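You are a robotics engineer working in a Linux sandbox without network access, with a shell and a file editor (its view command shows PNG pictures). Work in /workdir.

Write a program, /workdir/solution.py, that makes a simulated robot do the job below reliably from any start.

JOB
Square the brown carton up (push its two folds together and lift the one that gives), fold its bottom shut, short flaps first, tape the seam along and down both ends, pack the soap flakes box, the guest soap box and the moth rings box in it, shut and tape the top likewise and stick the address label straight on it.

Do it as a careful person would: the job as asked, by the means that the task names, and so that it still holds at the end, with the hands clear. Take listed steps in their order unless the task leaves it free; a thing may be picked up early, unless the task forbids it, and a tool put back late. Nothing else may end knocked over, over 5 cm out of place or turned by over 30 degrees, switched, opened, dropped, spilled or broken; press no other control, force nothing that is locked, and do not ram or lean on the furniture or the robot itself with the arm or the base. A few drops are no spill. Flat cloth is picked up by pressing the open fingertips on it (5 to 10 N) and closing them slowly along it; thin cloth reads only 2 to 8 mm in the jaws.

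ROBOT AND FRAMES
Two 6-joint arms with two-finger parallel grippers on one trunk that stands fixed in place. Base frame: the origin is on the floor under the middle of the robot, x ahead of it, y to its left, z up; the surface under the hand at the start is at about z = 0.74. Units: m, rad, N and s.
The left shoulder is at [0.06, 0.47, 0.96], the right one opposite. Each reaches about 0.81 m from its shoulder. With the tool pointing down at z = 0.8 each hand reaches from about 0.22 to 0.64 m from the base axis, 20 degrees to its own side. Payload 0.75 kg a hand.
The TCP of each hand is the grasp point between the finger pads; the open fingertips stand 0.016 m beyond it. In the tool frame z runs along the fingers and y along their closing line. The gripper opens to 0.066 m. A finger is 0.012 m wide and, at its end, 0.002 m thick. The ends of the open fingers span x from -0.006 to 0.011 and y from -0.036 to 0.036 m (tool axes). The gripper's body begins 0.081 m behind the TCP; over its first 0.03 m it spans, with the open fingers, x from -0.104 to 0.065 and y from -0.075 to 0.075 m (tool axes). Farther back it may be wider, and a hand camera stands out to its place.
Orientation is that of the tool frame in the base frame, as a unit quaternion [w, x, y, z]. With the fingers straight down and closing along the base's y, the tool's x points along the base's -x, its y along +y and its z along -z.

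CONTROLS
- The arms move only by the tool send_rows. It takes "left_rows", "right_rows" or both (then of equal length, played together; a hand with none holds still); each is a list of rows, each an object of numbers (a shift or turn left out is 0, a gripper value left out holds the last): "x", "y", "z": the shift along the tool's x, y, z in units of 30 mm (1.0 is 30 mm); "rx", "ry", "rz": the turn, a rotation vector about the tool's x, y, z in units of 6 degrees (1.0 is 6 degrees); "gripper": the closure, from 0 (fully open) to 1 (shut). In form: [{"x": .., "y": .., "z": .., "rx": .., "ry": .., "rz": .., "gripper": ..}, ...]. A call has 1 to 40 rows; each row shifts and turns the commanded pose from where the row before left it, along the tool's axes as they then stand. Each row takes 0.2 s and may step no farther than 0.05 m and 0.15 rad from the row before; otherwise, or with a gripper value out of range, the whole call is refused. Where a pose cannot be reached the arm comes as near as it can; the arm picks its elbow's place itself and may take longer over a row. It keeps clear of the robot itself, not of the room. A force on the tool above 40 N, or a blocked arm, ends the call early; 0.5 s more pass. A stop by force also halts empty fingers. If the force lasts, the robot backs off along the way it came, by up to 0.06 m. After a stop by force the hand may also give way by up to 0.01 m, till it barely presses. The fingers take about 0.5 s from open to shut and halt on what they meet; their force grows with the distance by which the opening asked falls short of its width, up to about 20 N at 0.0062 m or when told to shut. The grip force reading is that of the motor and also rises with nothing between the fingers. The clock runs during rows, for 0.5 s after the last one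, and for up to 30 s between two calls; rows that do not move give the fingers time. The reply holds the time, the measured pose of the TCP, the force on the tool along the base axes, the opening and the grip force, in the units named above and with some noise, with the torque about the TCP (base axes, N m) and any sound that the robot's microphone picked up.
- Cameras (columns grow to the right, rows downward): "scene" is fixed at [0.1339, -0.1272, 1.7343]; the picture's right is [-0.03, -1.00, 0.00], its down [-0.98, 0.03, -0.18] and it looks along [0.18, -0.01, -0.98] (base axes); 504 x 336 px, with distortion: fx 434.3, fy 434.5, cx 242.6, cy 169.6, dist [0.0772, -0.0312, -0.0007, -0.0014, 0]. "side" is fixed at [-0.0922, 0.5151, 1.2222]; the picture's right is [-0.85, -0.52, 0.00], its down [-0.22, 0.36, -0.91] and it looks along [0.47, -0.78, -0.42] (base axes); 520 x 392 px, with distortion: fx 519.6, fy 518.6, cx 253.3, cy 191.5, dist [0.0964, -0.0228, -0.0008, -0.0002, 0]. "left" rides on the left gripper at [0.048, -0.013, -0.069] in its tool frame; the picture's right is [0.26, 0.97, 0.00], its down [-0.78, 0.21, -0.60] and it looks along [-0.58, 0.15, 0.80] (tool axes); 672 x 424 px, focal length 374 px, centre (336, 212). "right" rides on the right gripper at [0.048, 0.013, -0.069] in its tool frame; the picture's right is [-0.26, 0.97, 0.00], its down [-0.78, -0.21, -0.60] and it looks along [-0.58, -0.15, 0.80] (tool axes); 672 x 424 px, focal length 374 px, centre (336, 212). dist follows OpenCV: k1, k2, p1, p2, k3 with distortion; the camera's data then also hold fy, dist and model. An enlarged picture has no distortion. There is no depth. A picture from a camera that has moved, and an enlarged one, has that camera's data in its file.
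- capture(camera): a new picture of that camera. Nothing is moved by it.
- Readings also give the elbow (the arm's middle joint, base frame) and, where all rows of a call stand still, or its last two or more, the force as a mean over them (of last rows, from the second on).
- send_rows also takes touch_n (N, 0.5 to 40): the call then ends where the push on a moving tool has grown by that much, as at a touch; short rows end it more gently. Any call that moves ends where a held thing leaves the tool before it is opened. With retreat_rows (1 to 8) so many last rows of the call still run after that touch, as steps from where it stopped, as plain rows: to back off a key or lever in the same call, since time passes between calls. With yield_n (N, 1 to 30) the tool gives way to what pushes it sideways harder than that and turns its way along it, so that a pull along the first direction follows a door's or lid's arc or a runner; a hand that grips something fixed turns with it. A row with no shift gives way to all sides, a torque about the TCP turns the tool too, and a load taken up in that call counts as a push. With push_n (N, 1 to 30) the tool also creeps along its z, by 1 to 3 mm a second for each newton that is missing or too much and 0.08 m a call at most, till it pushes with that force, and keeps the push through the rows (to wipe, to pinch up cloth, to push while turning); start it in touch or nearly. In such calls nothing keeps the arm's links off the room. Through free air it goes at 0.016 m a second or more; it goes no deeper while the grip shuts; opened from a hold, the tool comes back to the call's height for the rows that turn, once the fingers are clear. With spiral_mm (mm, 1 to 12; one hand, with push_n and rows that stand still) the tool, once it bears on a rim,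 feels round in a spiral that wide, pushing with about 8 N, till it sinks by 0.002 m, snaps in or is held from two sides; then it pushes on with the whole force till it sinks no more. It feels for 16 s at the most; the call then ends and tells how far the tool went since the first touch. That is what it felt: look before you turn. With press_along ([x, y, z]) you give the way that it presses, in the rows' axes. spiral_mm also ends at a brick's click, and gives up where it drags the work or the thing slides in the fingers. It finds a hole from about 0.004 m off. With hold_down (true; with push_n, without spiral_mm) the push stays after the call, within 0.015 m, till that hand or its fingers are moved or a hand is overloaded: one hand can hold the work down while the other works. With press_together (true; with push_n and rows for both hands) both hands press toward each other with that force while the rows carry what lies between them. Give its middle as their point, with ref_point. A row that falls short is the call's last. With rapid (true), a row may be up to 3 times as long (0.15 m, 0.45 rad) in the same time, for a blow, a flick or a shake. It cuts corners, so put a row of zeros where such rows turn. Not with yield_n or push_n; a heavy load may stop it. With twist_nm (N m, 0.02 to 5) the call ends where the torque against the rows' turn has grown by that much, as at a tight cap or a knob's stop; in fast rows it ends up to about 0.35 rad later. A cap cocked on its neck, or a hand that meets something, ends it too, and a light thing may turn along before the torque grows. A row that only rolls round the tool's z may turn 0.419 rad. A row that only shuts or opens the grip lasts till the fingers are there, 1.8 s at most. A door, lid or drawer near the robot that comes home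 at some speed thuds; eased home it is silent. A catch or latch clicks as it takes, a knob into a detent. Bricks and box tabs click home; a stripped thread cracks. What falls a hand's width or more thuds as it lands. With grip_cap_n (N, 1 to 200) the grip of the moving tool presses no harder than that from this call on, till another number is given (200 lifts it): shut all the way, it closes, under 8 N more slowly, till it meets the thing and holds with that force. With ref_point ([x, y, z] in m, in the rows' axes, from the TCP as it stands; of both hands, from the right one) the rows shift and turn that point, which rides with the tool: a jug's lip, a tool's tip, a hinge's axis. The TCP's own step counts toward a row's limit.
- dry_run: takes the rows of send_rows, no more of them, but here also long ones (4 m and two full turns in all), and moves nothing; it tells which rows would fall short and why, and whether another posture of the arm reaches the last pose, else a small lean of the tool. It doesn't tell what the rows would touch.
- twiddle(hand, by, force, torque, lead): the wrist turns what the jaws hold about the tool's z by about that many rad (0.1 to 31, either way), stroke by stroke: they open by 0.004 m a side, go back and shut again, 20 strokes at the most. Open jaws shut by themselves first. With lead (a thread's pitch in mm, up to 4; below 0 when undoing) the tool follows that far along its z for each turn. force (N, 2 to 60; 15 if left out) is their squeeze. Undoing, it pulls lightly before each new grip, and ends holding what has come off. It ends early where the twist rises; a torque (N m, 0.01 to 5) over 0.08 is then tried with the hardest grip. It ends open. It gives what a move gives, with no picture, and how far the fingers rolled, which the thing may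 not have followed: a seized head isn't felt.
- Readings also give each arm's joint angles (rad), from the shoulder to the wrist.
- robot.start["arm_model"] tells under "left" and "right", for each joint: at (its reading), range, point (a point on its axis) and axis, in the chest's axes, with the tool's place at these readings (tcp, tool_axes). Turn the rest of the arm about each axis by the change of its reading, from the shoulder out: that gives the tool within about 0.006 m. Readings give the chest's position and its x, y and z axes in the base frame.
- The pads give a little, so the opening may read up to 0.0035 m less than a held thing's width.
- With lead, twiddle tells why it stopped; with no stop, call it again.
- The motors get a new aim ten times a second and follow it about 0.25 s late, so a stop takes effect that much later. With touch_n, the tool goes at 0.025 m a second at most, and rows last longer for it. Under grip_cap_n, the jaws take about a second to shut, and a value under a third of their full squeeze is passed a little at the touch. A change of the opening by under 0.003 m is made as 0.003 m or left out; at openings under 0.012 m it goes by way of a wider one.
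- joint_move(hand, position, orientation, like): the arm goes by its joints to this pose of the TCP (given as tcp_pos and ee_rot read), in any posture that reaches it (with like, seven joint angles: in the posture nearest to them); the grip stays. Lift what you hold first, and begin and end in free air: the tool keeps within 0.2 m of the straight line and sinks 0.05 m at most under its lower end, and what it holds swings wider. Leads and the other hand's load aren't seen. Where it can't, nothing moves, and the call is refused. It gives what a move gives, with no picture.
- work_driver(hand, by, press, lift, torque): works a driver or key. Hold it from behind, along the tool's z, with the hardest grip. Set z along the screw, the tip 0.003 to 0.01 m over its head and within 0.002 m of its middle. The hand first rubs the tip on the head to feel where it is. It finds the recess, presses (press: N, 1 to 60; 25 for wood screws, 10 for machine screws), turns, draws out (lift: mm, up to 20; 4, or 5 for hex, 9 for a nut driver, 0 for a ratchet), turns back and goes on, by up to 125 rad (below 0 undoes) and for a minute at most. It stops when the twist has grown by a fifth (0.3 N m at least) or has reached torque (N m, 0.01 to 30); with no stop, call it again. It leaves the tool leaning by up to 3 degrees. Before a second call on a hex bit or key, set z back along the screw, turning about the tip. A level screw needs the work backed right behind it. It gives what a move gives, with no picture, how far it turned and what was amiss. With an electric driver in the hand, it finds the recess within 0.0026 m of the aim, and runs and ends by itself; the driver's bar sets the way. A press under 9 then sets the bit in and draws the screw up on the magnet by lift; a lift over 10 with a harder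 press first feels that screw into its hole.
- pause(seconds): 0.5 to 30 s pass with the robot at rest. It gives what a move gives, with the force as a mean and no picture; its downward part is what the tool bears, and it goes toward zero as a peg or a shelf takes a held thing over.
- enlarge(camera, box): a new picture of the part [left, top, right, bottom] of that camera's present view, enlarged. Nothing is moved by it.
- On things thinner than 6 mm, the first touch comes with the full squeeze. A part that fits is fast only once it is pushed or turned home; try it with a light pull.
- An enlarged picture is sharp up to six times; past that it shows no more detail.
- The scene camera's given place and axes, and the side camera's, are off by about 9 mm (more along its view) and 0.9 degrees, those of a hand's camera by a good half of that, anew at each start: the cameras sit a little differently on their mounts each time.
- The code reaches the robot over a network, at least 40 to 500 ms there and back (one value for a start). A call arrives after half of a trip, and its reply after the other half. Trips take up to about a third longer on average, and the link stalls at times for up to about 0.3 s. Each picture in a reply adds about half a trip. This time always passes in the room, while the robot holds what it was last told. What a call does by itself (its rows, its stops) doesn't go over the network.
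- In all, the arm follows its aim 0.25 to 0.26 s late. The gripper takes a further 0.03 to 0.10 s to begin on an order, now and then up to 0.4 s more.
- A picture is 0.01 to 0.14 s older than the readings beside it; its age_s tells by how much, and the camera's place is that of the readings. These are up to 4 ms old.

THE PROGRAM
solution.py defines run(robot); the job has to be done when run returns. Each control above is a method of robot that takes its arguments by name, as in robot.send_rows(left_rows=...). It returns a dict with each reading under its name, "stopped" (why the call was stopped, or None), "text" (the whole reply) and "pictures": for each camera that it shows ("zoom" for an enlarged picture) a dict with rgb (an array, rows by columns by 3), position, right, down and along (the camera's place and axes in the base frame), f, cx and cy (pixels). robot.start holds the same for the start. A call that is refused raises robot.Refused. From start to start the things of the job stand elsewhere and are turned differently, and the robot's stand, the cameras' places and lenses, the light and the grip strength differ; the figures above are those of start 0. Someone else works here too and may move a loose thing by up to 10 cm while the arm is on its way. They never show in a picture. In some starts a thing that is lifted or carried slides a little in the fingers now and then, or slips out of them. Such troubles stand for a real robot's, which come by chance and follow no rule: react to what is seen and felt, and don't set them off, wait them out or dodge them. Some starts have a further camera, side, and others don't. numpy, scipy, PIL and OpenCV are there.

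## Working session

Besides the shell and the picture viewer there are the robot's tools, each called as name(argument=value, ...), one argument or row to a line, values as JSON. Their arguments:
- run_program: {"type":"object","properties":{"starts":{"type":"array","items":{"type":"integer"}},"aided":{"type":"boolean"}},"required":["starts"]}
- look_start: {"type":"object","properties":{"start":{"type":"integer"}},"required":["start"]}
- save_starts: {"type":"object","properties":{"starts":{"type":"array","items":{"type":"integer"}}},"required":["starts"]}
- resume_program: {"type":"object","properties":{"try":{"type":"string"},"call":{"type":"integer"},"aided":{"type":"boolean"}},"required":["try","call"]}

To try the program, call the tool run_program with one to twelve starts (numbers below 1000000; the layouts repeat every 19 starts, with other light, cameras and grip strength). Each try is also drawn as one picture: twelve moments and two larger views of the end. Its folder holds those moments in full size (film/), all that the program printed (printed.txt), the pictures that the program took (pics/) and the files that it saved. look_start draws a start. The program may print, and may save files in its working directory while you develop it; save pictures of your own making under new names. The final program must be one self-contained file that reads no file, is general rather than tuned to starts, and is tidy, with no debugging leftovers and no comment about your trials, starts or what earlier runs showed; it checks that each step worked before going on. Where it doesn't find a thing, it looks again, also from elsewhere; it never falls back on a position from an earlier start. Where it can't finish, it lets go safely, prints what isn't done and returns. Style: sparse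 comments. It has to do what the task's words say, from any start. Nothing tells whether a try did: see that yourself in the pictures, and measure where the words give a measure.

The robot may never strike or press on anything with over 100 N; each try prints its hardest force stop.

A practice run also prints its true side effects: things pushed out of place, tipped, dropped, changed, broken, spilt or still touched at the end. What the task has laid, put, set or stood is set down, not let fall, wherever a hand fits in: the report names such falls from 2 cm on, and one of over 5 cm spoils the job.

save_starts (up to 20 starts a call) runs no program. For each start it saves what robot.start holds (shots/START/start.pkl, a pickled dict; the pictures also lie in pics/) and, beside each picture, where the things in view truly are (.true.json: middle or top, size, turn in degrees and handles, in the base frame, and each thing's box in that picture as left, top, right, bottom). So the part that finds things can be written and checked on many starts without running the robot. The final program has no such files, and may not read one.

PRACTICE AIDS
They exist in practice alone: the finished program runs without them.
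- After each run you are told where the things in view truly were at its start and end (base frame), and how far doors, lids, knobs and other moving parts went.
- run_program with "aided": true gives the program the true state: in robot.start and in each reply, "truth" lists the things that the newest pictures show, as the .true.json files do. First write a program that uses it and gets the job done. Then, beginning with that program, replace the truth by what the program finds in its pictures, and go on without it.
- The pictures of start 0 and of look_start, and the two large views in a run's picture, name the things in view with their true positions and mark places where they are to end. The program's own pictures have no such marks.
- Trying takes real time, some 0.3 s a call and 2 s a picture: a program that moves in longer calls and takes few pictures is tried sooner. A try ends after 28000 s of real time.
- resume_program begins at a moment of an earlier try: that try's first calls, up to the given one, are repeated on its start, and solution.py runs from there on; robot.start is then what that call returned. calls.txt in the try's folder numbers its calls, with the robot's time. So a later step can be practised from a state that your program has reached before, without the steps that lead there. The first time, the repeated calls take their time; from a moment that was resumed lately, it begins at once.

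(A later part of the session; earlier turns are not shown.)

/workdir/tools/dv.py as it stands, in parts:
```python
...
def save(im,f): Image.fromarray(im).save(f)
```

run_program(
  starts=[151,152,153,154,155,156,157,158,162,160],
  aided=false,
)

```text
start 151: the program ran to its end; ended at 1702 s after 811 calls; force stops 0; side effects: none; picture: runs/123_start151/film.png
truly, at the start (base frame, m): brown carton middle [0.48, -0.066, 0.742], turned -92.0 degrees; soap flakes box middle [0.417, 0.106, 0.77], turned -117.0 degrees; brown carton inside top [0.438, -0.064, 0.818], turned -92.0 degrees; guest soap box middle [0.398, 0.25, 0.76], turned -125.0 degrees; moth rings box middle [0.307, 0.131, 0.771], turned -99.0 degrees; address label middle [0.562, 0.177, 0.815], turned -95.0 degrees; brown carton back bottom flap middle [0.389, -0.213, 0.751], turned to 0.0 degrees (shut 90.0, open 0.0); label feeder middle [0.588, 0.175, 0.777], turned -95.0 degrees; brown carton front bottom flap middle [0.394, -0.063, 0.742], turned to 0.0 degrees (shut 90.0, open 0.0); brown carton right bottom flap middle [0.392, -0.243, 0.744], turned to -0.0 degrees (shut 90.0, open 0.0); brown carton left bottom flap middle [0.399, -0.033, 0.748], turned to 0.0 degrees (shut 90.0, open 0.0); brown carton back wall middle [0.475, -0.215, 0.751], turned to 178.0 degrees (shut 90.0, open 0.0); brown carton right wall middle [0.474, -0.246, 0.744], turned to 2.0 degrees (shut 90.0, open 0.0); brown carton left wall middle [0.481, -0.035, 0.748], turned to 2.0 degrees (shut 90.0, open 0.0); brown carton back top flap middle [0.562, -0.218, 0.751], turned to 0.0 degrees (shut 90.0, open 0.0); brown carton left top flap middle [0.564, -0.038, 0.748], turned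 to 0.0 degrees (shut 90.0, open 0.0)
truly, at the end (base frame, m): brown carton middle [0.428, -0.154, 0.79], turned -92.0 degrees; soap flakes box middle [0.361, -0.194, 0.777], turned -91.0 degrees; brown carton inside top [0.351, -0.151, 0.748], turned -92.0 degrees; guest soap box middle [0.324, -0.116, 0.767], turned -91.0 degrees; moth rings box middle [0.392, -0.12, 0.778], turned 89.0 degrees; address label middle [0.318, -0.145, 0.84], turned 178.0 degrees; red tape gun middle [0.433, -0.486, 0.769], turned 2.0 degrees
truly, parts that move: brown carton back bottom flap turns from 90 (shut) to 0 (open) degrees: 0 at the start, -2.1 to 90.3 on the way, 90 at the end; brown carton front bottom flap turns from 90 (shut) to 0 (open) degrees: 0 at the start, -6.2 to 90.3 on the way, 90 at the end; brown carton right bottom flap turns from 90 (shut) to 0 (open) degrees: -0 at the start, -0 to 95.6 on the way, 89.7 at the end; brown carton left bottom flap turns from 90 (shut) to 0 (open) degrees: 0 at the start, 0 to 90 on the way, 89.7 at the end; brown carton back wall turns from 90 (shut) to 0 (open) degrees: 178 at the start, 89 to 178 on the way, 90.5 at the end; brown carton right wall turns from 90 (shut) to 0 (open) degrees: 2 at the start, 2 to 91 on the way, 89.5 at the end; brown carton left wall turns from 90 (shut) to 0 (open) degrees: 2 at the start, 2 to 91 on the way, 89.5 at the end; brown carton back top flap turns from 90 (shut) to 0 (open) degrees: 0 at the start, -46.7 to 90.3 on the way, 90.2 at the end
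The carton is packed, taped and labelled.

start 152: the program ran to its end; ended at 1556 s after 876 calls; force stops 0; side effects: none; picture: runs/123_start152/film.png
truly, at the start (base frame, m): brown carton middle [0.344, -0.189, 0.742], turned -103.0 degrees; soap flakes box middle [0.309, 0.015, 0.77], turned 15.0 degrees; brown carton inside top [0.303, -0.18, 0.818], turned -103.0 degrees; guest soap box middle [0.327, 0.127, 0.76], turned -74.0 degrees; moth rings box middle [0.227, 0.054, 0.771], turned -115.0 degrees; address label middle [0.468, 0.078, 0.815], turned -112.0 degrees; label feeder middle [0.492, 0.068, 0.777], turned -112.0 degrees; carton leaflet middle [0.615, -0.26, 0.873], turned -97.0 degrees; brown carton back top flap middle [0.394, -0.355, 0.751], turned to 0.0 degrees (shut 90.0, open 0.0); brown carton front top flap middle [0.428, -0.209, 0.742], turned to 0.0 degrees (shut 90.0, open 0.0); brown carton left top flap middle [0.431, -0.179, 0.748], turned to 0.0 degrees (shut 90.0, open 0.0); brown carton back wall middle [0.31, -0.335, 0.751], turned to 178.0 degrees (shut 90.0, open 0.0); brown carton left wall middle [0.351, -0.16, 0.748], turned to 2.0 degrees (shut 90.0, open 0.0); brown carton left bottom flap middle [0.271, -0.141, 0.748], turned to 0.0 degrees (shut 90.0, open 0.0); brown carton back bottom flap middle [0.226, -0.316, 0.751], turned to 0.0 degrees (shut 90.0, open 0.0); brown carton front bottom flap middle [0.26, -0.17, 0.742], turned to 0.0 degrees (shut 90.0, open 0.0)
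truly, at the end (base frame, m): brown carton middle [0.42, -0.155, 0.79], turned -93.0 degrees; soap flakes box middle [0.352, -0.193, 0.777], turned -93.0 degrees; brown carton inside top [0.343, -0.15, 0.748], turned -93.0 degrees; guest soap box middle [0.32, -0.115, 0.767], turned -94.0 degrees; moth rings box middle [0.386, -0.121, 0.778], turned -93.0 degrees; address label middle [0.312, -0.146, 0.84], turned 177.0 degrees; red tape gun middle [0.379, -0.627, 0.769], turned -21.0 degrees
truly, parts that move: brown carton back top flap turns from 90 (shut) to 0 (open) degrees: 0 at the start, -45.3 to 90.3 on the way, 90.2 at the end; brown carton front top flap turns from 90 (shut) to 0 (open) degrees: 0 at the start, -48.5 to 90.3 on the way, 90.2 at the end; brown carton left top flap turns from 90 (shut) to 0 (open) degrees: 0 at the start, -55.1 to 90 on the way, 89.9 at the end; brown carton back wall turns from 90 (shut) to 0 (open) degrees: 178 at the start, 88.2 to 178 on the way, 92.3 at the end; brown carton left wall turns from 90 (shut) to 0 (open) degrees: 2 at the start, 2 to 91.8 on the way, 87.7 at the end; brown carton left bottom flap turns from 90 (shut) to 0 (open) degrees: 0 at the start, 0 to 94 on the way, 89.7 at the end; brown carton back bottom flap turns from 90 (shut) to 0 (open) degrees: 0 at the start, -0.5 to 90.3 on the way, 90 at the end; brown carton front bottom flap turns from 90 (shut) to 0 (open) degrees: 0 at the start, -2.6 to 90.4 on the way, 90 at the end
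Try 1 of 6: tape is missing on the left.
The carton is packed, taped and labelled.

start 153: the program ran to its end; ended at 471 s after 325 calls; force stops 2, the hardest at 42 N; side effects: none; picture: runs/123_start153/film.png
truly, at the start (base frame, m): brown carton middle [0.424, -0.168, 0.742], turned -107.0 degrees; soap flakes box middle [0.466, 0.095, 0.77], turned -91.0 degrees; brown carton inside top [0.384, -0.156, 0.818], turned -107.0 degrees; guest soap box middle [0.436, 0.196, 0.76], turned -29.0 degrees; moth rings box middle [0.283, 0.086, 0.771], turned -85.0 degrees; address label middle [0.601, 0.123, 0.815], turned -106.0 degrees; brown carton back bottom flap middle [0.298, -0.287, 0.751], turned to 0.0 degrees (shut 90.0, open 0.0); brown carton back wall middle [0.381, -0.312, 0.751], turned to 178.0 degrees (shut 90.0, open 0.0); brown carton left bottom flap middle [0.354, -0.115, 0.748], turned to 0.0 degrees (shut 90.0, open 0.0); brown carton front bottom flap middle [0.342, -0.143, 0.742], turned to 0.0 degrees (shut 90.0, open 0.0); brown carton left wall middle [0.433, -0.139, 0.748], turned to 2.0 degrees (shut 90.0, open 0.0); brown carton right bottom flap middle [0.293, -0.317, 0.744], turned to -0.0 degrees (shut 90.0, open 0.0); brown carton right wall middle [0.372, -0.341, 0.744], turned to 2.0 degrees (shut 90.0, open 0.0); brown carton back top flap middle [0.464, -0.337, 0.751], turned to 0.0 degrees (shut 90.0, open 0.0); brown carton left top flap middle [0.512, -0.163, 0.748], turned to 0.0 degrees (shut 90.0, open 0.0); brown carton front top flap middle [0.507, -0.193, 0.742], turned to 0.0 degrees (shut 90.0, open 0.0)
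truly, at the end (base frame, m): brown carton middle [0.424, -0.168, 0.742], turned -107.0 degrees; soap flakes box middle [0.46, 0.396, 0.77], turned -135.0 degrees; brown carton inside top [0.384, -0.156, 0.818], turned -107.0 degrees; guest soap box middle [0.429, 0.298, 0.76], turned -90.0 degrees; moth rings box middle [0.364, 0.447, 0.771], turned -91.0 degrees; address label middle [0.601, 0.123, 0.815], turned -106.0 degrees
truly, parts that move: brown carton back bottom flap turns from 90 (shut) to 0 (open) degrees: 0 at the start, 0 to 0 on the way, 0 at the end; brown carton back wall turns from 90 (shut) to 0 (open) degrees: 178 at the start, 178 to 178 on the way, 178 at the end; brown carton left bottom flap turns from 90 (shut) to 0 (open) degrees: 0 at the start, 0 to 0 on the way, 0 at the end; brown carton front bottom flap turns from 90 (shut) to 0 (open) degrees: 0 at the start, 0 to 0 on the way, 0 at the end; brown carton left wall turns from 90 (shut) to 0 (open) degrees: 2 at the start, 2 to 2 on the way, 2 at the end; brown carton right bottom flap turns from 90 (shut) to 0 (open) degrees: -0 at the start, -0 to -0 on the way, -0 at the end; brown carton right wall turns from 90 (shut) to 0 (open) degrees: 2 at the start, 2 to 2 on the way, 2 at the end; brown carton back top flap turns from 90 (shut) to 0 (open) degrees: 0 at the start, 0 to 0 on the way, 0 at the end
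Try 1 of 6: the soap flakes box has moved.
Try 2 of 6: the guest soap box is not in the hand.
Try 3 of 6: the guest soap box is not in the hand.
Try 4 of 6: the right hand was stopped on its way.
Try 5 of 6: the right hand was stopped on its way.
Try 6 of 6: the right hand was stopped on its way.
Could not stand the boxes aside: every try failed.
Not done: stand the boxes aside; square the carton up; stand it on its head; fold the bottom shut; tape the bottom; turn the carton over; spread the top flaps; pack the soap flakes box; pack the guest soap box; pack the moth rings box; fold the top shut; tape the top; stick the label on; check the label; take the hands away

start 154: the program ran to its end; ended at 1614 s after 811 calls; force stops 0; side effects: none; picture: runs/123_start154/film.png
truly, at the start (base frame, m): brown carton middle [0.39, -0.159, 0.742], turned -85.0 degrees; soap flakes box middle [0.399, 0.102, 0.77], turned -42.0 degrees; brown carton inside top [0.348, -0.162, 0.818], turned -85.0 degrees; guest soap box middle [0.362, 0.256, 0.76], turned 177.0 degrees; moth rings box middle [0.247, 0.169, 0.771], turned -84.0 degrees; address label middle [0.54, 0.149, 0.815], turned -90.0 degrees; brown carton left bottom flap middle [0.306, -0.136, 0.748], turned to 0.0 degrees (shut 90.0, open 0.0); brown carton front bottom flap middle [0.304, -0.166, 0.742], turned to 0.0 degrees (shut 90.0, open 0.0); brown carton left wall middle [0.388, -0.129, 0.748], turned to 2.0 degrees (shut 90.0, open 0.0); brown carton back bottom flap middle [0.316, -0.315, 0.751], turned to 0.0 degrees (shut 90.0, open 0.0); brown carton back wall middle [0.402, -0.308, 0.751], turned to 178.0 degrees (shut 90.0, open 0.0); brown carton left top flap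 middle [0.47, -0.122, 0.748], turned to 0.0 degrees (shut 90.0, open 0.0); brown carton front top flap middle [0.476, -0.152, 0.742], turned to 0.0 degrees (shut 90.0, open 0.0); brown carton right bottom flap middle [0.322, -0.345, 0.744], turned to -0.0 degrees (shut 90.0, open 0.0); brown carton back top flap middle [0.488, -0.302, 0.751], turned to 0.0 degrees (shut 90.0, open 0.0); carton leaflet middle [0.666, -0.146, 0.873], turned -85.0 degrees
truly, at the end (base frame, m): brown carton middle [0.427, -0.156, 0.79], turned -92.0 degrees; soap flakes box middle [0.361, -0.194, 0.777], turned 88.0 degrees; brown carton inside top [0.35, -0.153, 0.748], turned -92.0 degrees; guest soap box middle [0.324, -0.113, 0.767], turned -92.0 degrees; moth rings box middle [0.394, -0.118, 0.778], turned 178.0 degrees; address label middle [0.32, -0.147, 0.84], turned 177.0 degrees; red tape gun middle [0.449, -0.48, 0.769], turned -12.0 degrees
truly, parts that move: brown carton left bottom flap turns from 90 (shut) to 0 (open) degrees: 0 at the start, 0 to 93.3 on the way, 89.7 at the end; brown carton front bottom flap turns from 90 (shut) to 0 (open) degrees: 0 at the start, -3.1 to 90.4 on the way, 90 at the end; brown carton left wall turns from 90 (shut) to 0 (open) degrees: 2 at the start, 2 to 90.9 on the way, 89.5 at the end; brown carton back bottom flap turns from 90 (shut) to 0 (open) degrees: 0 at the start, -5.4 to 90.3 on the way, 90 at the end; brown carton back wall turns from 90 (shut) to 0 (open) degrees: 178 at the start, 89.1 to 178 on the way, 90.5 at the end; brown carton left top flap turns from 90 (shut) to 0 (open) degrees: 0 at the start, -54 to 90 on the way, 89.9 at the end; brown carton front top flap turns from 90 (shut) to 0 (open) degrees: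 0 at the start, -48.9 to 90.3 on the way, 90.2 at the end; brown carton right bottom flap turns from 90 (shut) to 0 (open) degrees: -0 at the start, -0 to 93.5 on the way, 89.7 at the end
The carton is packed, taped and labelled.

start 155: the program ran to its end; ended at 1250 s after 512 calls; force stops 1, the hardest at 40 N; side effects: parcel front bottom is still touched; picture: runs/123_start155/film.png
truly, at the start (base frame, m): brown carton middle [0.313, -0.057, 0.742], turned -81.0 degrees; soap flakes box middle [0.317, 0.153, 0.77], turned -96.0 degrees; brown carton inside top [0.272, -0.063, 0.818], turned -81.0 degrees; guest soap box middle [0.281, 0.281, 0.76], turned 80.0 degrees; moth rings box middle [0.222, 0.181, 0.771], turned -79.0 degrees; address label middle [0.473, 0.24, 0.815], turned -116.0 degrees; brown carton left wall middle [0.309, -0.027, 0.748], turned to 2.0 degrees (shut 90.0, open 0.0); brown carton left top flap middle [0.39, -0.014, 0.748], turned to 0.0 degrees (shut 90.0, open 0.0); brown carton front top flap middle [0.399, -0.044, 0.742], turned to 0.0 degrees (shut 90.0, open 0.0); brown carton back wall middle [0.336, -0.205, 0.751], turned to 178.0 degrees (shut 90.0, open 0.0); brown carton left bottom flap middle [0.227, -0.04, 0.748], turned to 0.0 degrees (shut 90.0, open 0.0); brown carton back top flap middle [0.422, -0.192, 0.751], turned to 0.0 degrees (shut 90.0, open 0.0); brown carton front bottom flap middle [0.228, -0.07, 0.742], turned to 0.0 degrees (shut 90.0, open 0.0); brown carton back bottom flap middle [0.251, -0.218, 0.751], turned to 0.0 degrees (shut 90.0, open 0.0); carton leaflet middle [0.617, -0.089, 0.873], turned -90.0 degrees; label feeder middle [0.496, 0.229, 0.777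], turned -116.0 degrees
truly, at the end (base frame, m): brown carton middle [0.288, -0.02, 0.792], turned -82.0 degrees; soap flakes box middle [0.425, 0.396, 0.77], turned 1.0 degrees; brown carton inside top [0.283, -0.021, 0.88], turned -82.0 degrees; guest soap box middle [0.254, 0.395, 0.76], turned 90.0 degrees; moth rings box middle [0.353, 0.469, 0.771], turned -135.0 degrees; address label middle [0.473, 0.243, 0.815], turned -118.0 degrees
truly, parts that move: brown carton left wall turns from 90 (shut) to 0 (open) degrees: 2 at the start, 2 to 92.7 on the way, 77.5 at the end; brown carton left top flap turns from 90 (shut) to 0 (open) degrees: 0 at the start, 0 to 0 on the way, 0 at the end; brown carton front top flap turns from 90 (shut) to 0 (open) degrees: 0 at the start, 0 to 2.2 on the way, 2.1 at the end; brown carton back wall turns from 90 (shut) to 0 (open) degrees: 178 at the start, 87.3 to 178 on the way, 102.6 at the end; brown carton left bottom flap turns from 90 (shut) to 0 (open) degrees: 0 at the start, 0 to 75.6 on the way, 29.9 at the end; brown carton back top flap turns from 90 (shut) to 0 (open) degrees: 0 at the start, 0 to 0 on the way, 0 at the end; brown carton front bottom flap turns from 90 (shut) to 0 (open) degrees: 0 at the start, -4.5 to 0.3 on the way, -4.5 at the end; brown carton back bottom flap turns from 90 (shut) to 0 (open) degrees: 0 at the start, -1.5 to 0 on the way, -0.7 at the end
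Try 1 of 6: a hand was stopped.
Try 2 of 6: the carton is lost.
Try 3 of 6: the carton is lost.
Try 4 of 6: the carton is lost.
Try 5 of 6: the carton is lost.
Try 6 of 6: the carton is lost.
Could not stand it on its head: every try failed.
Not done: stand it on its head; fold the bottom shut; tape the bottom; turn the carton over; spread the top flaps; pack the soap flakes box; pack the guest soap box; pack the moth rings box; fold the top shut; tape the top; stick the label on; check the label; take the hands away

start 156: the program ran to its end; ended at 1397 s after 772 calls; force stops 0; side effects: none; picture: runs/123_start156/film.png
truly, at the start (base frame, m): brown carton middle [0.353, -0.085, 0.742], turned -85.0 degrees; soap flakes box middle [0.371, 0.09, 0.77], turned -86.0 degrees; brown carton inside top [0.311, -0.089, 0.818], turned -85.0 degrees; guest soap box middle [0.417, 0.191, 0.76], turned -77.0 degrees; moth rings box middle [0.271, 0.124, 0.771], turned -96.0 degrees; address label middle [0.531, 0.133, 0.815], turned -102.0 degrees; brown carton left wall middle [0.35, -0.055, 0.748], turned to 2.0 degrees (shut 90.0, open 0.0); brown carton back wall middle [0.367, -0.234, 0.751], turned to 178.0 degrees (shut 90.0, open 0.0); brown carton front bottom flap middle [0.267, -0.093, 0.742], turned to 0.0 degrees (shut 90.0, open 0.0); brown carton left bottom flap middle [0.268, -0.063, 0.748], turned to 0.0 degrees (shut 90.0, open 0.0); brown carton back bottom flap middle [0.281, -0.242, 0.751], turned to 0.0 degrees (shut 90.0, open 0.0); brown carton right wall middle [0.369, -0.265, 0.744], turned to 2.0 degrees (shut 90.0, open 0.0); brown carton right bottom flap middle [0.287, -0.272, 0.744], turned to -0.0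 degrees (shut 90.0, open 0.0); brown carton left top flap middle [0.433, -0.048, 0.748], turned to 0.0 degrees (shut 90.0, open 0.0); brown carton front top flap middle [0.439, -0.077, 0.742], turned to 0.0 degrees (shut 90.0, open 0.0); brown carton back top flap middle [0.453, -0.227, 0.751], turned to 0.0 degrees (shut 90.0, open 0.0)
truly, at the end (base frame, m): brown carton middle [0.439, -0.153, 0.79], turned -91.0 degrees; soap flakes box middle [0.375, -0.194, 0.777], turned -91.0 degrees; brown carton inside top [0.362, -0.152, 0.748], turned -91.0 degrees; guest soap box middle [0.334, -0.116, 0.767], turned -91.0 degrees; moth rings box middle [0.407, -0.118, 0.778], turned 89.0 degrees; address label middle [0.331, -0.146, 0.84], turned 179.0 degrees
truly, parts that move: brown carton left wall turns from 90 (shut) to 0 (open) degrees: 2 at the start, 2 to 91.3 on the way, 89.5 at the end; brown carton back wall turns from 90 (shut) to 0 (open) degrees: 178 at the start, 88.8 to 178 on the way, 90.5 at the end; brown carton front bottom flap turns from 90 (shut) to 0 (open) degrees: 0 at the start, -2.8 to 90.4 on the way, 90 at the end; brown carton left bottom flap turns from 90 (shut) to 0 (open) degrees: 0 at the start, 0 to 93.8 on the way, 89.7 at the end; brown carton back bottom flap turns from 90 (shut) to 0 (open) degrees: 0 at the start, -1.1 to 90.3 on the way, 90 at the end; brown carton right wall turns from 90 (shut) to 0 (open) degrees: 2 at the start, 2 to 91.3 on the way, 89.5 at the end; brown carton right bottom flap turns from 90 (shut) to 0 (open) degrees: -0 at the start, -0 to 94.1 on the way, 89.7 at the end; brown carton left top flap turns from 90 (shut) to 0 (open) degrees: 0 at the start, -55.1 to 90 on the way, 89.9 at the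 end
The carton is packed, taped and labelled.

start 157: the program ran to its end; ended at 1606 s after 862 calls; force stops 0; side effects: none; picture: runs/123_start157/film.png
truly, at the start (base frame, m): soap flakes box middle [0.325, 0.109, 0.77], turned 108.0 degrees; brown carton inside top [0.254, -0.087, 0.818], turned -76.0 degrees; guest soap box middle [0.33, 0.199, 0.76], turned -111.0 degrees; moth rings box middle [0.229, 0.177, 0.771], turned -105.0 degrees; address label middle [0.487, 0.167, 0.815], turned -85.0 degrees; brown carton left top flap middle [0.367, -0.027, 0.748], turned to 0.0 degrees (shut 90.0, open 0.0); brown carton front top flap middle [0.379, -0.055, 0.742], turned to 0.0 degrees (shut 90.0, open 0.0); brown carton left wall middle [0.287, -0.047, 0.748], turned to 2.0 degrees (shut 90.0, open 0.0); brown carton back top flap middle [0.415, -0.201, 0.751], turned to 0.0 degrees (shut 90.0, open 0.0); brown carton back wall middle [0.331, -0.222, 0.751], turned to 178.0 degrees (shut 90.0, open 0.0); brown carton left bottom flap middle [0.207, -0.067, 0.748], turned to 0.0 degrees (shut 90.0, open 0.0); brown carton front bottom flap middle [0.211, -0.097, 0.742], turned to 0.0 degrees (shut 90.0, open 0.0); carton leaflet middle [0.584, -0.128, 0.873], turned -89.0 degrees; brown carton right top flap middle [0.418, -0.231, 0.744], turned to -0.0 degrees (shut 90.0, open 0.0); brown carton right wall middle [0.339, -0.251, 0.744], turned to 2.0 degrees (shut 90.0, open 0.0); brown carton back bottom flap middle [0.247, -0.243, 0.751], turned to 0.0 degrees (shut 90.0, open 0.0)
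truly, at the end (base frame, m): brown carton middle [0.426, -0.161, 0.79], turned -93.0 degrees; soap flakes box middle [0.36, -0.201, 0.777], turned 87.0 degrees; brown carton inside top [0.35, -0.157, 0.748], turned -93.0 degrees; guest soap box middle [0.326, -0.122, 0.767], turned -93.0 degrees; moth rings box middle [0.392, -0.133, 0.778], turned -3.0 degrees; address label middle [0.319, -0.154, 0.84], turned 177.0 degrees; red tape gun middle [0.439, -0.484, 0.769], turned 3.0 degrees
truly, parts that move: brown carton left top flap turns from 90 (shut) to 0 (open) degrees: 0 at the start, -54.4 to 90 on the way, 89.9 at the end; brown carton front top flap turns from 90 (shut) to 0 (open) degrees: 0 at the start, -46.9 to 90.3 on the way, 90.1 at the end; brown carton left wall turns from 90 (shut) to 0 (open) degrees: 2 at the start, 2 to 92.5 on the way, 89.6 at the end; brown carton back top flap turns from 90 (shut) to 0 (open) degrees: 0 at the start, -43.9 to 90.3 on the way, 90.2 at the end; brown carton back wall turns from 90 (shut) to 0 (open) degrees: 178 at the start, 87.5 to 178 on the way, 90.4 at the end; brown carton left bottom flap turns from 90 (shut) to 0 (open) degrees: 0 at the start, 0 to 90 on the way, 89.7 at the end; brown carton front bottom flap turns from 90 (shut) to 0 (open) degrees: 0 at the start, -7.2 to 90.3 on the way, 90 at the end; brown carton right top flap turns from 90 (shut) to 0 (open) degrees: -0 at the start, -52.9 to 94.8 on the way, 89.9 at the end
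Try 1 of 6: the soap flakes box has moved.
Try 1 of 6: the moth rings box is not to be seen.
The carton is packed, taped and labelled.

start 158: the program ran to its end; ended at 1353 s after 798 calls; force stops 0; side effects: none; picture: runs/123_start158/film.png
truly, at the start (base frame, m): soap flakes box middle [0.381, 0.119, 0.77], turned -148.0 degrees; brown carton inside top [0.333, -0.052, 0.818], turned -94.0 degrees; guest soap box middle [0.365, 0.24, 0.76], turned 172.0 degrees; moth rings box middle [0.243, 0.166, 0.771], turned -102.0 degrees; address label middle [0.513, 0.166, 0.815], turned -86.0 degrees; brown carton left wall middle [0.377, -0.025, 0.748], turned to 2.0 degrees (shut 90.0, open 0.0); brown carton left bottom flap middle [0.295, -0.02, 0.748], turned to 0.0 degrees (shut 90.0, open 0.0); brown carton front bottom flap middle [0.289, -0.049, 0.742], turned to 0.0 degrees (shut 90.0, open 0.0); label feeder middle [0.538, 0.167, 0.777], turned -86.0 degrees; brown carton left top flap middle [0.46, -0.031, 0.748], turned to 0.0 degrees (shut 90.0, open 0.0); brown carton front top flap middle [0.462, -0.061, 0.742], turned to 0.0 degrees (shut 90.0, open 0.0); brown carton back wall middle [0.366, -0.205, 0.751], turned to 178.0 degrees (shut 90.0, open 0.0); brown carton back bottom flap middle [0.279, -0.199, 0.751], turned to 0.0 degrees (shut 90.0, open 0.0); brown carton back top flap middle [0.452, -0.21, 0.751], turned to 0.0 degrees (shut 90.0, open 0.0); brown carton right wall middle [0.364, -0.235, 0.744], turned to 2.0 degrees (shut 90.0, open 0.0); brown carton right bottom flap middle [0.281, -0.229, 0.744], turned to -0.0 degrees (shut 90.0, open 0.0)
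truly, at the end (base frame, m): brown carton middle [0.429, -0.149, 0.79], turned -90.0 degrees; soap flakes box middle [0.365, -0.19, 0.777], turned 91.0 degrees; brown carton inside top [0.352, -0.15, 0.748], turned -90.0 degrees; guest soap box middle [0.327, -0.115, 0.767], turned -89.0 degrees; moth rings box middle [0.392, -0.115, 0.778], turned -179.0 degrees; address label middle [0.321, -0.145, 0.84], turned -179.0 degrees; red tape gun middle [0.384, -0.47, 0.769], turned 2.0 degrees
truly, parts that move: brown carton left wall turns from 90 (shut) to 0 (open) degrees: 2 at the start, 2 to 90.9 on the way, 89.5 at the end; brown carton left bottom flap turns from 90 (shut) to 0 (open) degrees: 0 at the start, 0 to 90.6 on the way, 89.7 at the end; brown carton front bottom flap turns from 90 (shut) to 0 (open) degrees: 0 at the start, -5.6 to 90.3 on the way, 90 at the end; brown carton left top flap turns from 90 (shut) to 0 (open) degrees: 0 at the start, -54.5 to 90 on the way, 89.9 at the end; brown carton front top flap turns from 90 (shut) to 0 (open) degrees: 0 at the start, -48.4 to 90.3 on the way, 90.2 at the end; brown carton back wall turns from 90 (shut) to 0 (open) degrees: 178 at the start, 89.1 to 178 on the way, 90.5 at the end; brown carton back bottom flap turns from 90 (shut) to 0 (open) degrees: 0 at the start, -4.6 to 90.3 on the way, 90 at the end; brown carton back top flap turns from 90 (shut) to 0 (open) degrees: 0 at the start, -45.9 to 90.3 on the way, 90.2 at the end
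The carton is packed, taped and labelled.

start 162: the program ran to its end; ended at 1368 s after 809 calls; force stops 0; side effects: none; picture: runs/123_start162/film.png
truly, at the start (base frame, m): brown carton middle [0.423, -0.125, 0.742], turned -118.0 degrees; soap flakes box middle [0.401, 0.093, 0.77], turned -168.0 degrees; brown carton inside top [0.386, -0.105, 0.818], turned -118.0 degrees; guest soap box middle [0.402, 0.199, 0.76], turned -47.0 degrees; moth rings box middle [0.302, 0.177, 0.771], turned 36.0 degrees; address label middle [0.517, 0.182, 0.815], turned -98.0 degrees; brown carton back bottom flap middle [0.277, -0.217, 0.751], turned to 0.0 degrees (shut 90.0, open 0.0); brown carton front bottom flap middle [0.347, -0.085, 0.742], turned to 0.0 degrees (shut 90.0, open 0.0); brown carton left bottom flap middle [0.364, -0.06, 0.748], turned to 0.0 degrees (shut 90.0, open 0.0); label feeder middle [0.543, 0.179, 0.777], turned -98.0 degrees; brown carton right bottom flap middle [0.267, -0.246, 0.744], turned to -0.0 degrees (shut 90.0, open 0.0); brown carton back wall middle [0.354, -0.257, 0.751], turned to 178.0 degrees (shut 90.0, open 0.0); brown carton left wall middle [0.437, -0.098, 0.748], turned to 2.0 degrees (shut 90.0, open 0.0); brown carton right wall middle [0.34, -0.284, 0.744], turned to 2.0 degrees (shut 90.0, open 0.0); brown carton back top flap middle [0.43, -0.297, 0.751], turned to 0.0 degrees (shut 90.0, open 0.0); brown carton left top flap middle [0.51, -0.136, 0.748], turned to 0.0 degrees (shut 90.0, open 0.0)
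truly, at the end (base frame, m): brown carton middle [0.429, -0.153, 0.79], turned -89.0 degrees; soap flakes box middle [0.367, -0.194, 0.777], turned -89.0 degrees; brown carton inside top [0.353, -0.153, 0.748], turned -89.0 degrees; guest soap box middle [0.325, -0.118, 0.767], turned -90.0 degrees; moth rings box middle [0.394, -0.119, 0.778], turned -89.0 degrees; address label middle [0.319, -0.152, 0.84], turned -180.0 degrees; red tape gun middle [0.394, -0.497, 0.769], turned -18.0 degrees
truly, parts that move: brown carton back bottom flap turns from 90 (shut) to 0 (open) degrees: 0 at the start, -5.1 to 90.3 on the way, 90 at the end; brown carton front bottom flap turns from 90 (shut) to 0 (open) degrees: 0 at the start, -3.1 to 90.4 on the way, 90 at the end; brown carton left bottom flap turns from 90 (shut) to 0 (open) degrees: 0 at the start, 0 to 96.6 on the way, 89.7 at the end; brown carton right bottom flap turns from 90 (shut) to 0 (open) degrees: -0 at the start, -0 to 96.7 on the way, 89.7 at the end; brown carton back wall turns from 90 (shut) to 0 (open) degrees: 178 at the start, 88.7 to 178 on the way, 90.5 at the end; brown carton left wall turns from 90 (shut) to 0 (open) degrees: 2 at the start, 2 to 91.3 on the way, 89.5 at the end; brown carton right wall turns from 90 (shut) to 0 (open) degrees: 2 at the start, 2 to 91.3 on the way, 89.5 at the end; brown carton back top flap turns from 90 (shut) to 0 (open) degrees: 0 at the start, -46.5 to 90.3 on the way, 90.3 at the end
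The carton is packed, taped and labelled.

start 160: the program ran to its end; ended at 1710 s after 822 calls; force stops 0; side effects: none; picture: runs/123_start160/film.png
truly, at the start (base frame, m): brown carton middle [0.39, -0.2, 0.742], turned -90.0 degrees; soap flakes box middle [0.393, 0.028, 0.77], turned -172.0 degrees; brown carton inside top [0.348, -0.2, 0.818], turned -90.0 degrees; guest soap box middle [0.339, 0.153, 0.76], turned 6.0 degrees; moth rings box middle [0.275, 0.06, 0.771], turned -90.0 degrees; address label middle [0.494, 0.06, 0.815], turned -90.0 degrees; label feeder middle [0.52, 0.06, 0.777], turned -90.0 degrees; brown carton left wall middle [0.39, -0.17, 0.748], turned to 2.0 degrees (shut 90.0, open 0.0); brown carton left bottom flap middle [0.308, -0.17, 0.748], turned to 0.0 degrees (shut 90.0, open 0.0); brown carton front bottom flap middle [0.304, -0.2, 0.742], turned to 0.0 degrees (shut 90.0, open 0.0); brown carton left top flap middle [0.473, -0.17, 0.748], turned to 0.0 degrees (shut 90.0, open 0.0); brown carton back wall middle [0.39, -0.35, 0.751], turned to 178.0 degrees (shut 90.0, open 0.0); brown carton front top flap middle [0.477, -0.2, 0.742], turned to 0.0 degrees (shut 90.0, open 0.0); brown carton back bottom flap middle [0.304, -0.35, 0.751], turned to 0.0 degrees (shut 90.0, open 0.0); brown carton right bottom flap middle [0.308, -0.38, 0.744], turned to -0.0 degrees (shut 90.0, open 0.0); brown carton back top flap middle [0.477, -0.35, 0.751], turned to 0.0 degrees (shut 90.0, open 0.0)
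truly, at the end (base frame, m): brown carton middle [0.42, -0.167, 0.79], turned -95.0 degrees; soap flakes box middle [0.352, -0.201, 0.777], turned -94.0 degrees; brown carton inside top [0.343, -0.16, 0.748], turned -95.0 degrees; guest soap box middle [0.32, -0.122, 0.767], turned -95.0 degrees; moth rings box middle [0.388, -0.132, 0.778], turned 175.0 degrees; address label middle [0.314, -0.157, 0.84], turned 174.0 degrees; red tape gun middle [0.401, -0.576, 0.769], turned -1.0 degrees
truly, parts that move: brown carton left wall turns from 90 (shut) to 0 (open) degrees: 2 at the start, 2 to 90.4 on the way, 89.5 at the end; brown carton left bottom flap turns from 90 (shut) to 0 (open) degrees: 0 at the start, 0 to 90 on the way, 89.7 at the end; brown carton front bottom flap turns from 90 (shut) to 0 (open) degrees: 0 at the start, -6.6 to 90.3 on the way, 90 at the end; brown carton left top flap turns from 90 (shut) to 0 (open) degrees: 0 at the start, -54.6 to 90 on the way, 89.9 at the end; brown carton back wall turns from 90 (shut) to 0 (open) degrees: 178 at the start, 89.6 to 178 on the way, 90.5 at the end; brown carton front top flap turns from 90 (shut) to 0 (open) degrees: 0 at the start, -48.1 to 90.3 on the way, 90.2 at the end; brown carton back bottom flap turns from 90 (shut) to 0 (open) degrees: 0 at the start, -5.9 to 90.3 on the way, 90 at the end; brown carton right bottom flap turns from 90 (shut) to 0 (open) degrees: -0 at the start, -0 to 93.5 on the way, 89.7 at the end
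Try 1 of 6: no room for the left hand to work.
The carton is packed, taped and labelled.
```

```bash
cd /workdir; cat > /tmp/lp.py <<'E'
import sys,glob,cv2,json,numpy as np
from PIL import Image
run=sys.argv[1]; d=f'/workdir/runs/{run}'
F=sorted(glob.glob(d+'/pics/*.png'),key=lambda f:int(f.split('/')[-1].split('_')[0]))
if len(sys.argv)==2: print(' '.join(f.split('/')[-1].replace('_','')[:-4].rstrip('abcdefghijklmnopqrstuvwxyz')+f.split('_')[-1][0] for f in F))
else:
    cols=int(sys.argv[2]); ims=[]
    for n in sys.argv[3:]:
        f=[f for f in F if int(f.split('/')[-1].split('_')[0])==int(n)][0]
        im=cv2.resize(np.array(Image.open(f).convert('RGB')),(440,285),interpolation=cv2.INTER_AREA); cv2.putText(im,f.split('/')[-1][:-4],(5,20),0,0.55,(255,255,0),2); ims.append(im)
    ims+=[ims[0]*0]*(-len(ims)%cols)
    Image.fromarray(np.vstack([np.hstack(ims[i:i+cols]) for i in range(0,len(ims),cols)])).save('/workdir/view/a.png')
E
python /tmp/lp.py 123_start153 | cut -c180-; awk '$1>=140{printf "%s:%s%s ", $1,int($2),substr($4,1,1)}' runs/123_start153/calls.txt | cut -c1-1900
```

```text
 110z 111l 114z 115l 117z 118l 123z 125z 126l 128z 129r 131z 133z 136z 140z 145z 146l 147r 151z 152l 155z 156l 170z 172z 173l 175z 176r 178z 180z 182z 186z 192z 193l 194r 198z 199l 200r 203z 204l 205r 218z 219l 224z 225l 226r 229z 230l 231r 244l 248z 249l 253z 254l 263z 266z 267l 269z 270r 272z 273l 275z 277z 278l 286z 287l 288r 299z 301z 302l 304z 305r 307z 308l 310z 312z 313l 320z 321l 322r 332z 335z 336l 338z 339r 341z 342l 344z 346z 347l 353z 354l 355r
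140:235s 141:239s 142:240p 143:240e 144:241p 145:241e 146:241c 147:243p 148:243e 149:243c 150:244p 151:244e 152:245p 153:246e 154:247p 155:247e 156:248s 157:250s 158:251p 159:251e 160:252s 161:257s 162:261s 163:262p 164:262e 165:263c 166:263c 167:268s 168:269p 169:269e 170:269c 171:270c 172:271s 173:272p 174:273e 175:273c 176:273c 177:275s 178:277s 179:279s 180:282s 181:284s 182:286s 183:287s 184:288s 185:290s 186:291s 187:292p 188:293e 189:293c 190:294s 191:298s 192:299p 193:300e 194:300c 195:300c 196:302s 197:303p 198:303e 199:303c 200:303c 201:305s 202:307s 203:309s 204:313s 205:315s 206:317s 207:318s 208:319s 209:321s 210:323s 211:324p 212:324c 213:325s 214:328s 215:329p 216:329e 217:329c 218:331s 219:332p 220:332e 221:332c 222:334s 223:336s 224:338s 225:339j 226:340j 227:344s 228:347s 229:348p 230:349e 231:350p 232:350e 233:350c 234:351p 235:351e 236:352c 237:353p 238:353e 239:353c 240:354p 241:354e 242:355p 243:356e 244:356c 245:357s 246:361s 247:367s 248:368j 249:369s 250:370p 251:370e 252:370c 253:370c 254:375s 255:376j 256:377j 257:381s 258:382j 259:383s 260:384j 261:389s 262:390p 263:390e 264:391p 265:392e 266:392c 267:393p 268:393e 269:393c 270:394p 271:395e 272:395c 273:396p 274:396e 275:397p 276:397e 277:397c 278:402s 279:407s 280:409j 281:410s 282:411p 283:411e 284:411c 285:411c 286:416s 287:417j 288:418j 289:422s 290:422j 291:424s 292:425j 293:430s 294:431p 295:431e 296:432p 297:433e 298:433c 299:434p 300:434e 301:434c 302:435p 303:435e 304:436c 305:437p 306:437e 307:438p 308:438e 309:438c 310:443s 311:448s 312:449j 313:450s 314:451p 315:451e 316:452c 317:452c 318:456s 319:458j 320:458j 321:462s 322:463j 323:464s 324:465j 325:471s 
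```

```bash
cd /workdir && python /tmp/lp.py 123_start153 4 155 156 186 198 203 204 205 218 224 225 226 229 230 231 244 248 249 253 254 263
```

```text
(no output)
```

View /workdir/view/a.png

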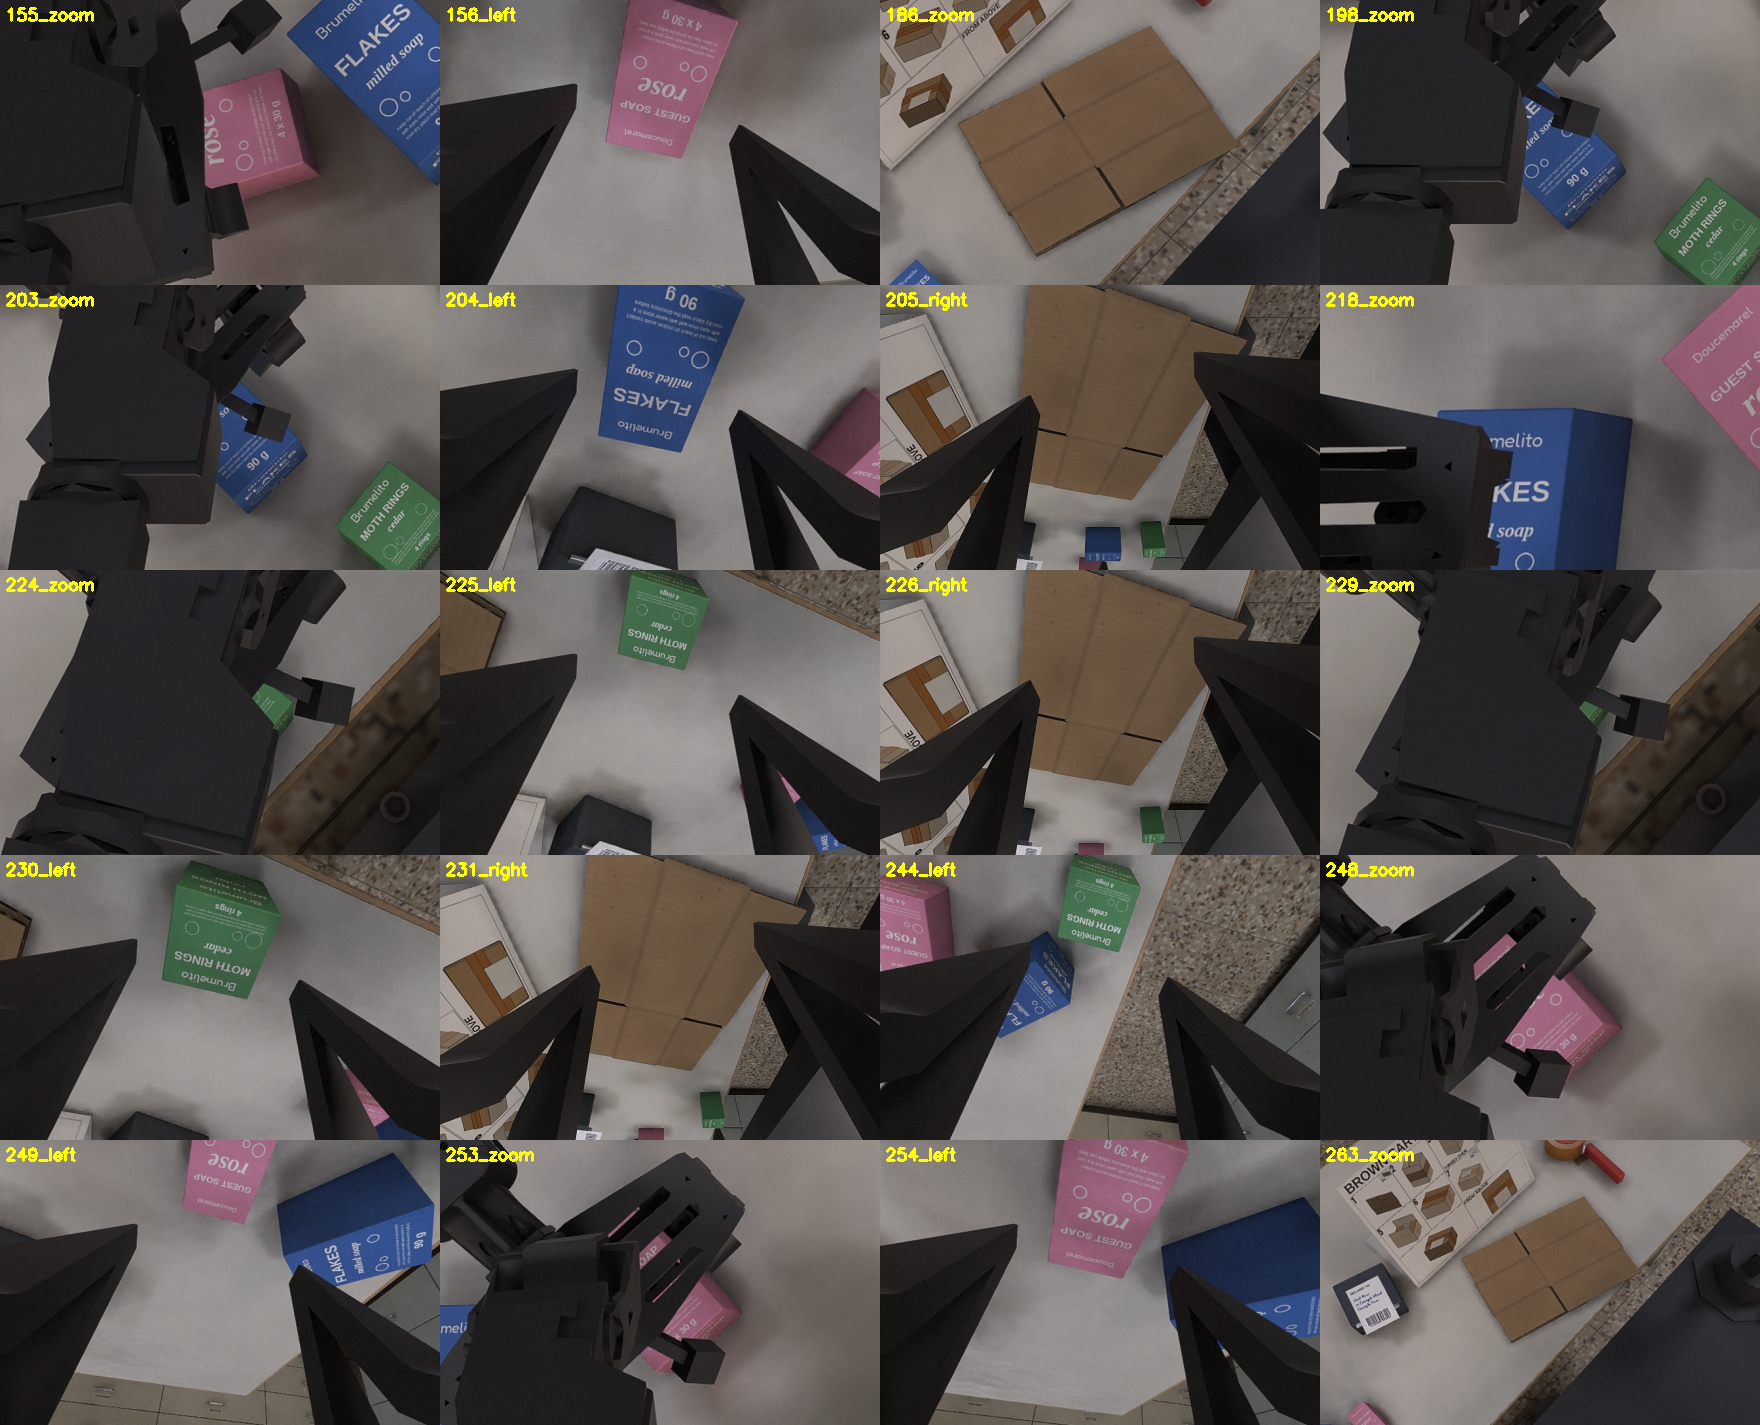

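```bash
cd /workdir; ls; ls p; wc -l p/*; cat runs/123_start155/printed.txt; cat runs/123_start153/printed.txt
```

```text
cal_dev.json
keep
p
pics
runs
shots
solution.py
src
start0
tools
view
a_geometry.py
b_kinematics.py
c_arms.py
d_cameras.py
e_things.py
f_fitting.py
g_strokes.py
h_planning.py
i_survey.py
k_job.py
l_steps.py
m_run.py
x_dev.py
   182 p/a_geometry.py
   107 p/b_kinematics.py
   280 p/c_arms.py
   233 p/d_cameras.py
   233 p/e_things.py
   178 p/f_fitting.py
   467 p/g_strokes.py
   188 p/h_planning.py
    99 p/i_survey.py
   200 p/k_job.py
   536 p/l_steps.py
    10 p/m_run.py
   106 p/x_dev.py
  2819 total
Try 1 of 6: a hand was stopped.
Try 2 of 6: the carton is lost.
Try 3 of 6: the carton is lost.
Try 4 of 6: the carton is lost.
Try 5 of 6: the carton is lost.
Try 6 of 6: the carton is lost.
Could not stand it on its head: every try failed.
Not done: stand it on its head; fold the bottom shut; tape the bottom; turn the carton over; spread the top flaps; pack the soap flakes box; pack the guest soap box; pack the moth rings box; fold the top shut; tape the top; stick the label on; check the label; take the hands away
Try 1 of 6: the soap flakes box has moved.
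Try 2 of 6: the guest soap box is not in the hand.
Try 3 of 6: the guest soap box is not in the hand.
Try 4 of 6: the right hand was stopped on its way.
Try 5 of 6: the right hand was stopped on its way.
Try 6 of 6: the right hand was stopped on its way.
Could not stand the boxes aside: every try failed.
Not done: stand the boxes aside; square the carton up; stand it on its head; fold the bottom shut; tape the bottom; turn the carton over; spread the top flaps; pack the soap flakes box; pack the guest soap box; pack the moth rings box; fold the top shut; tape the top; stick the label on; check the label; take the hands away
```

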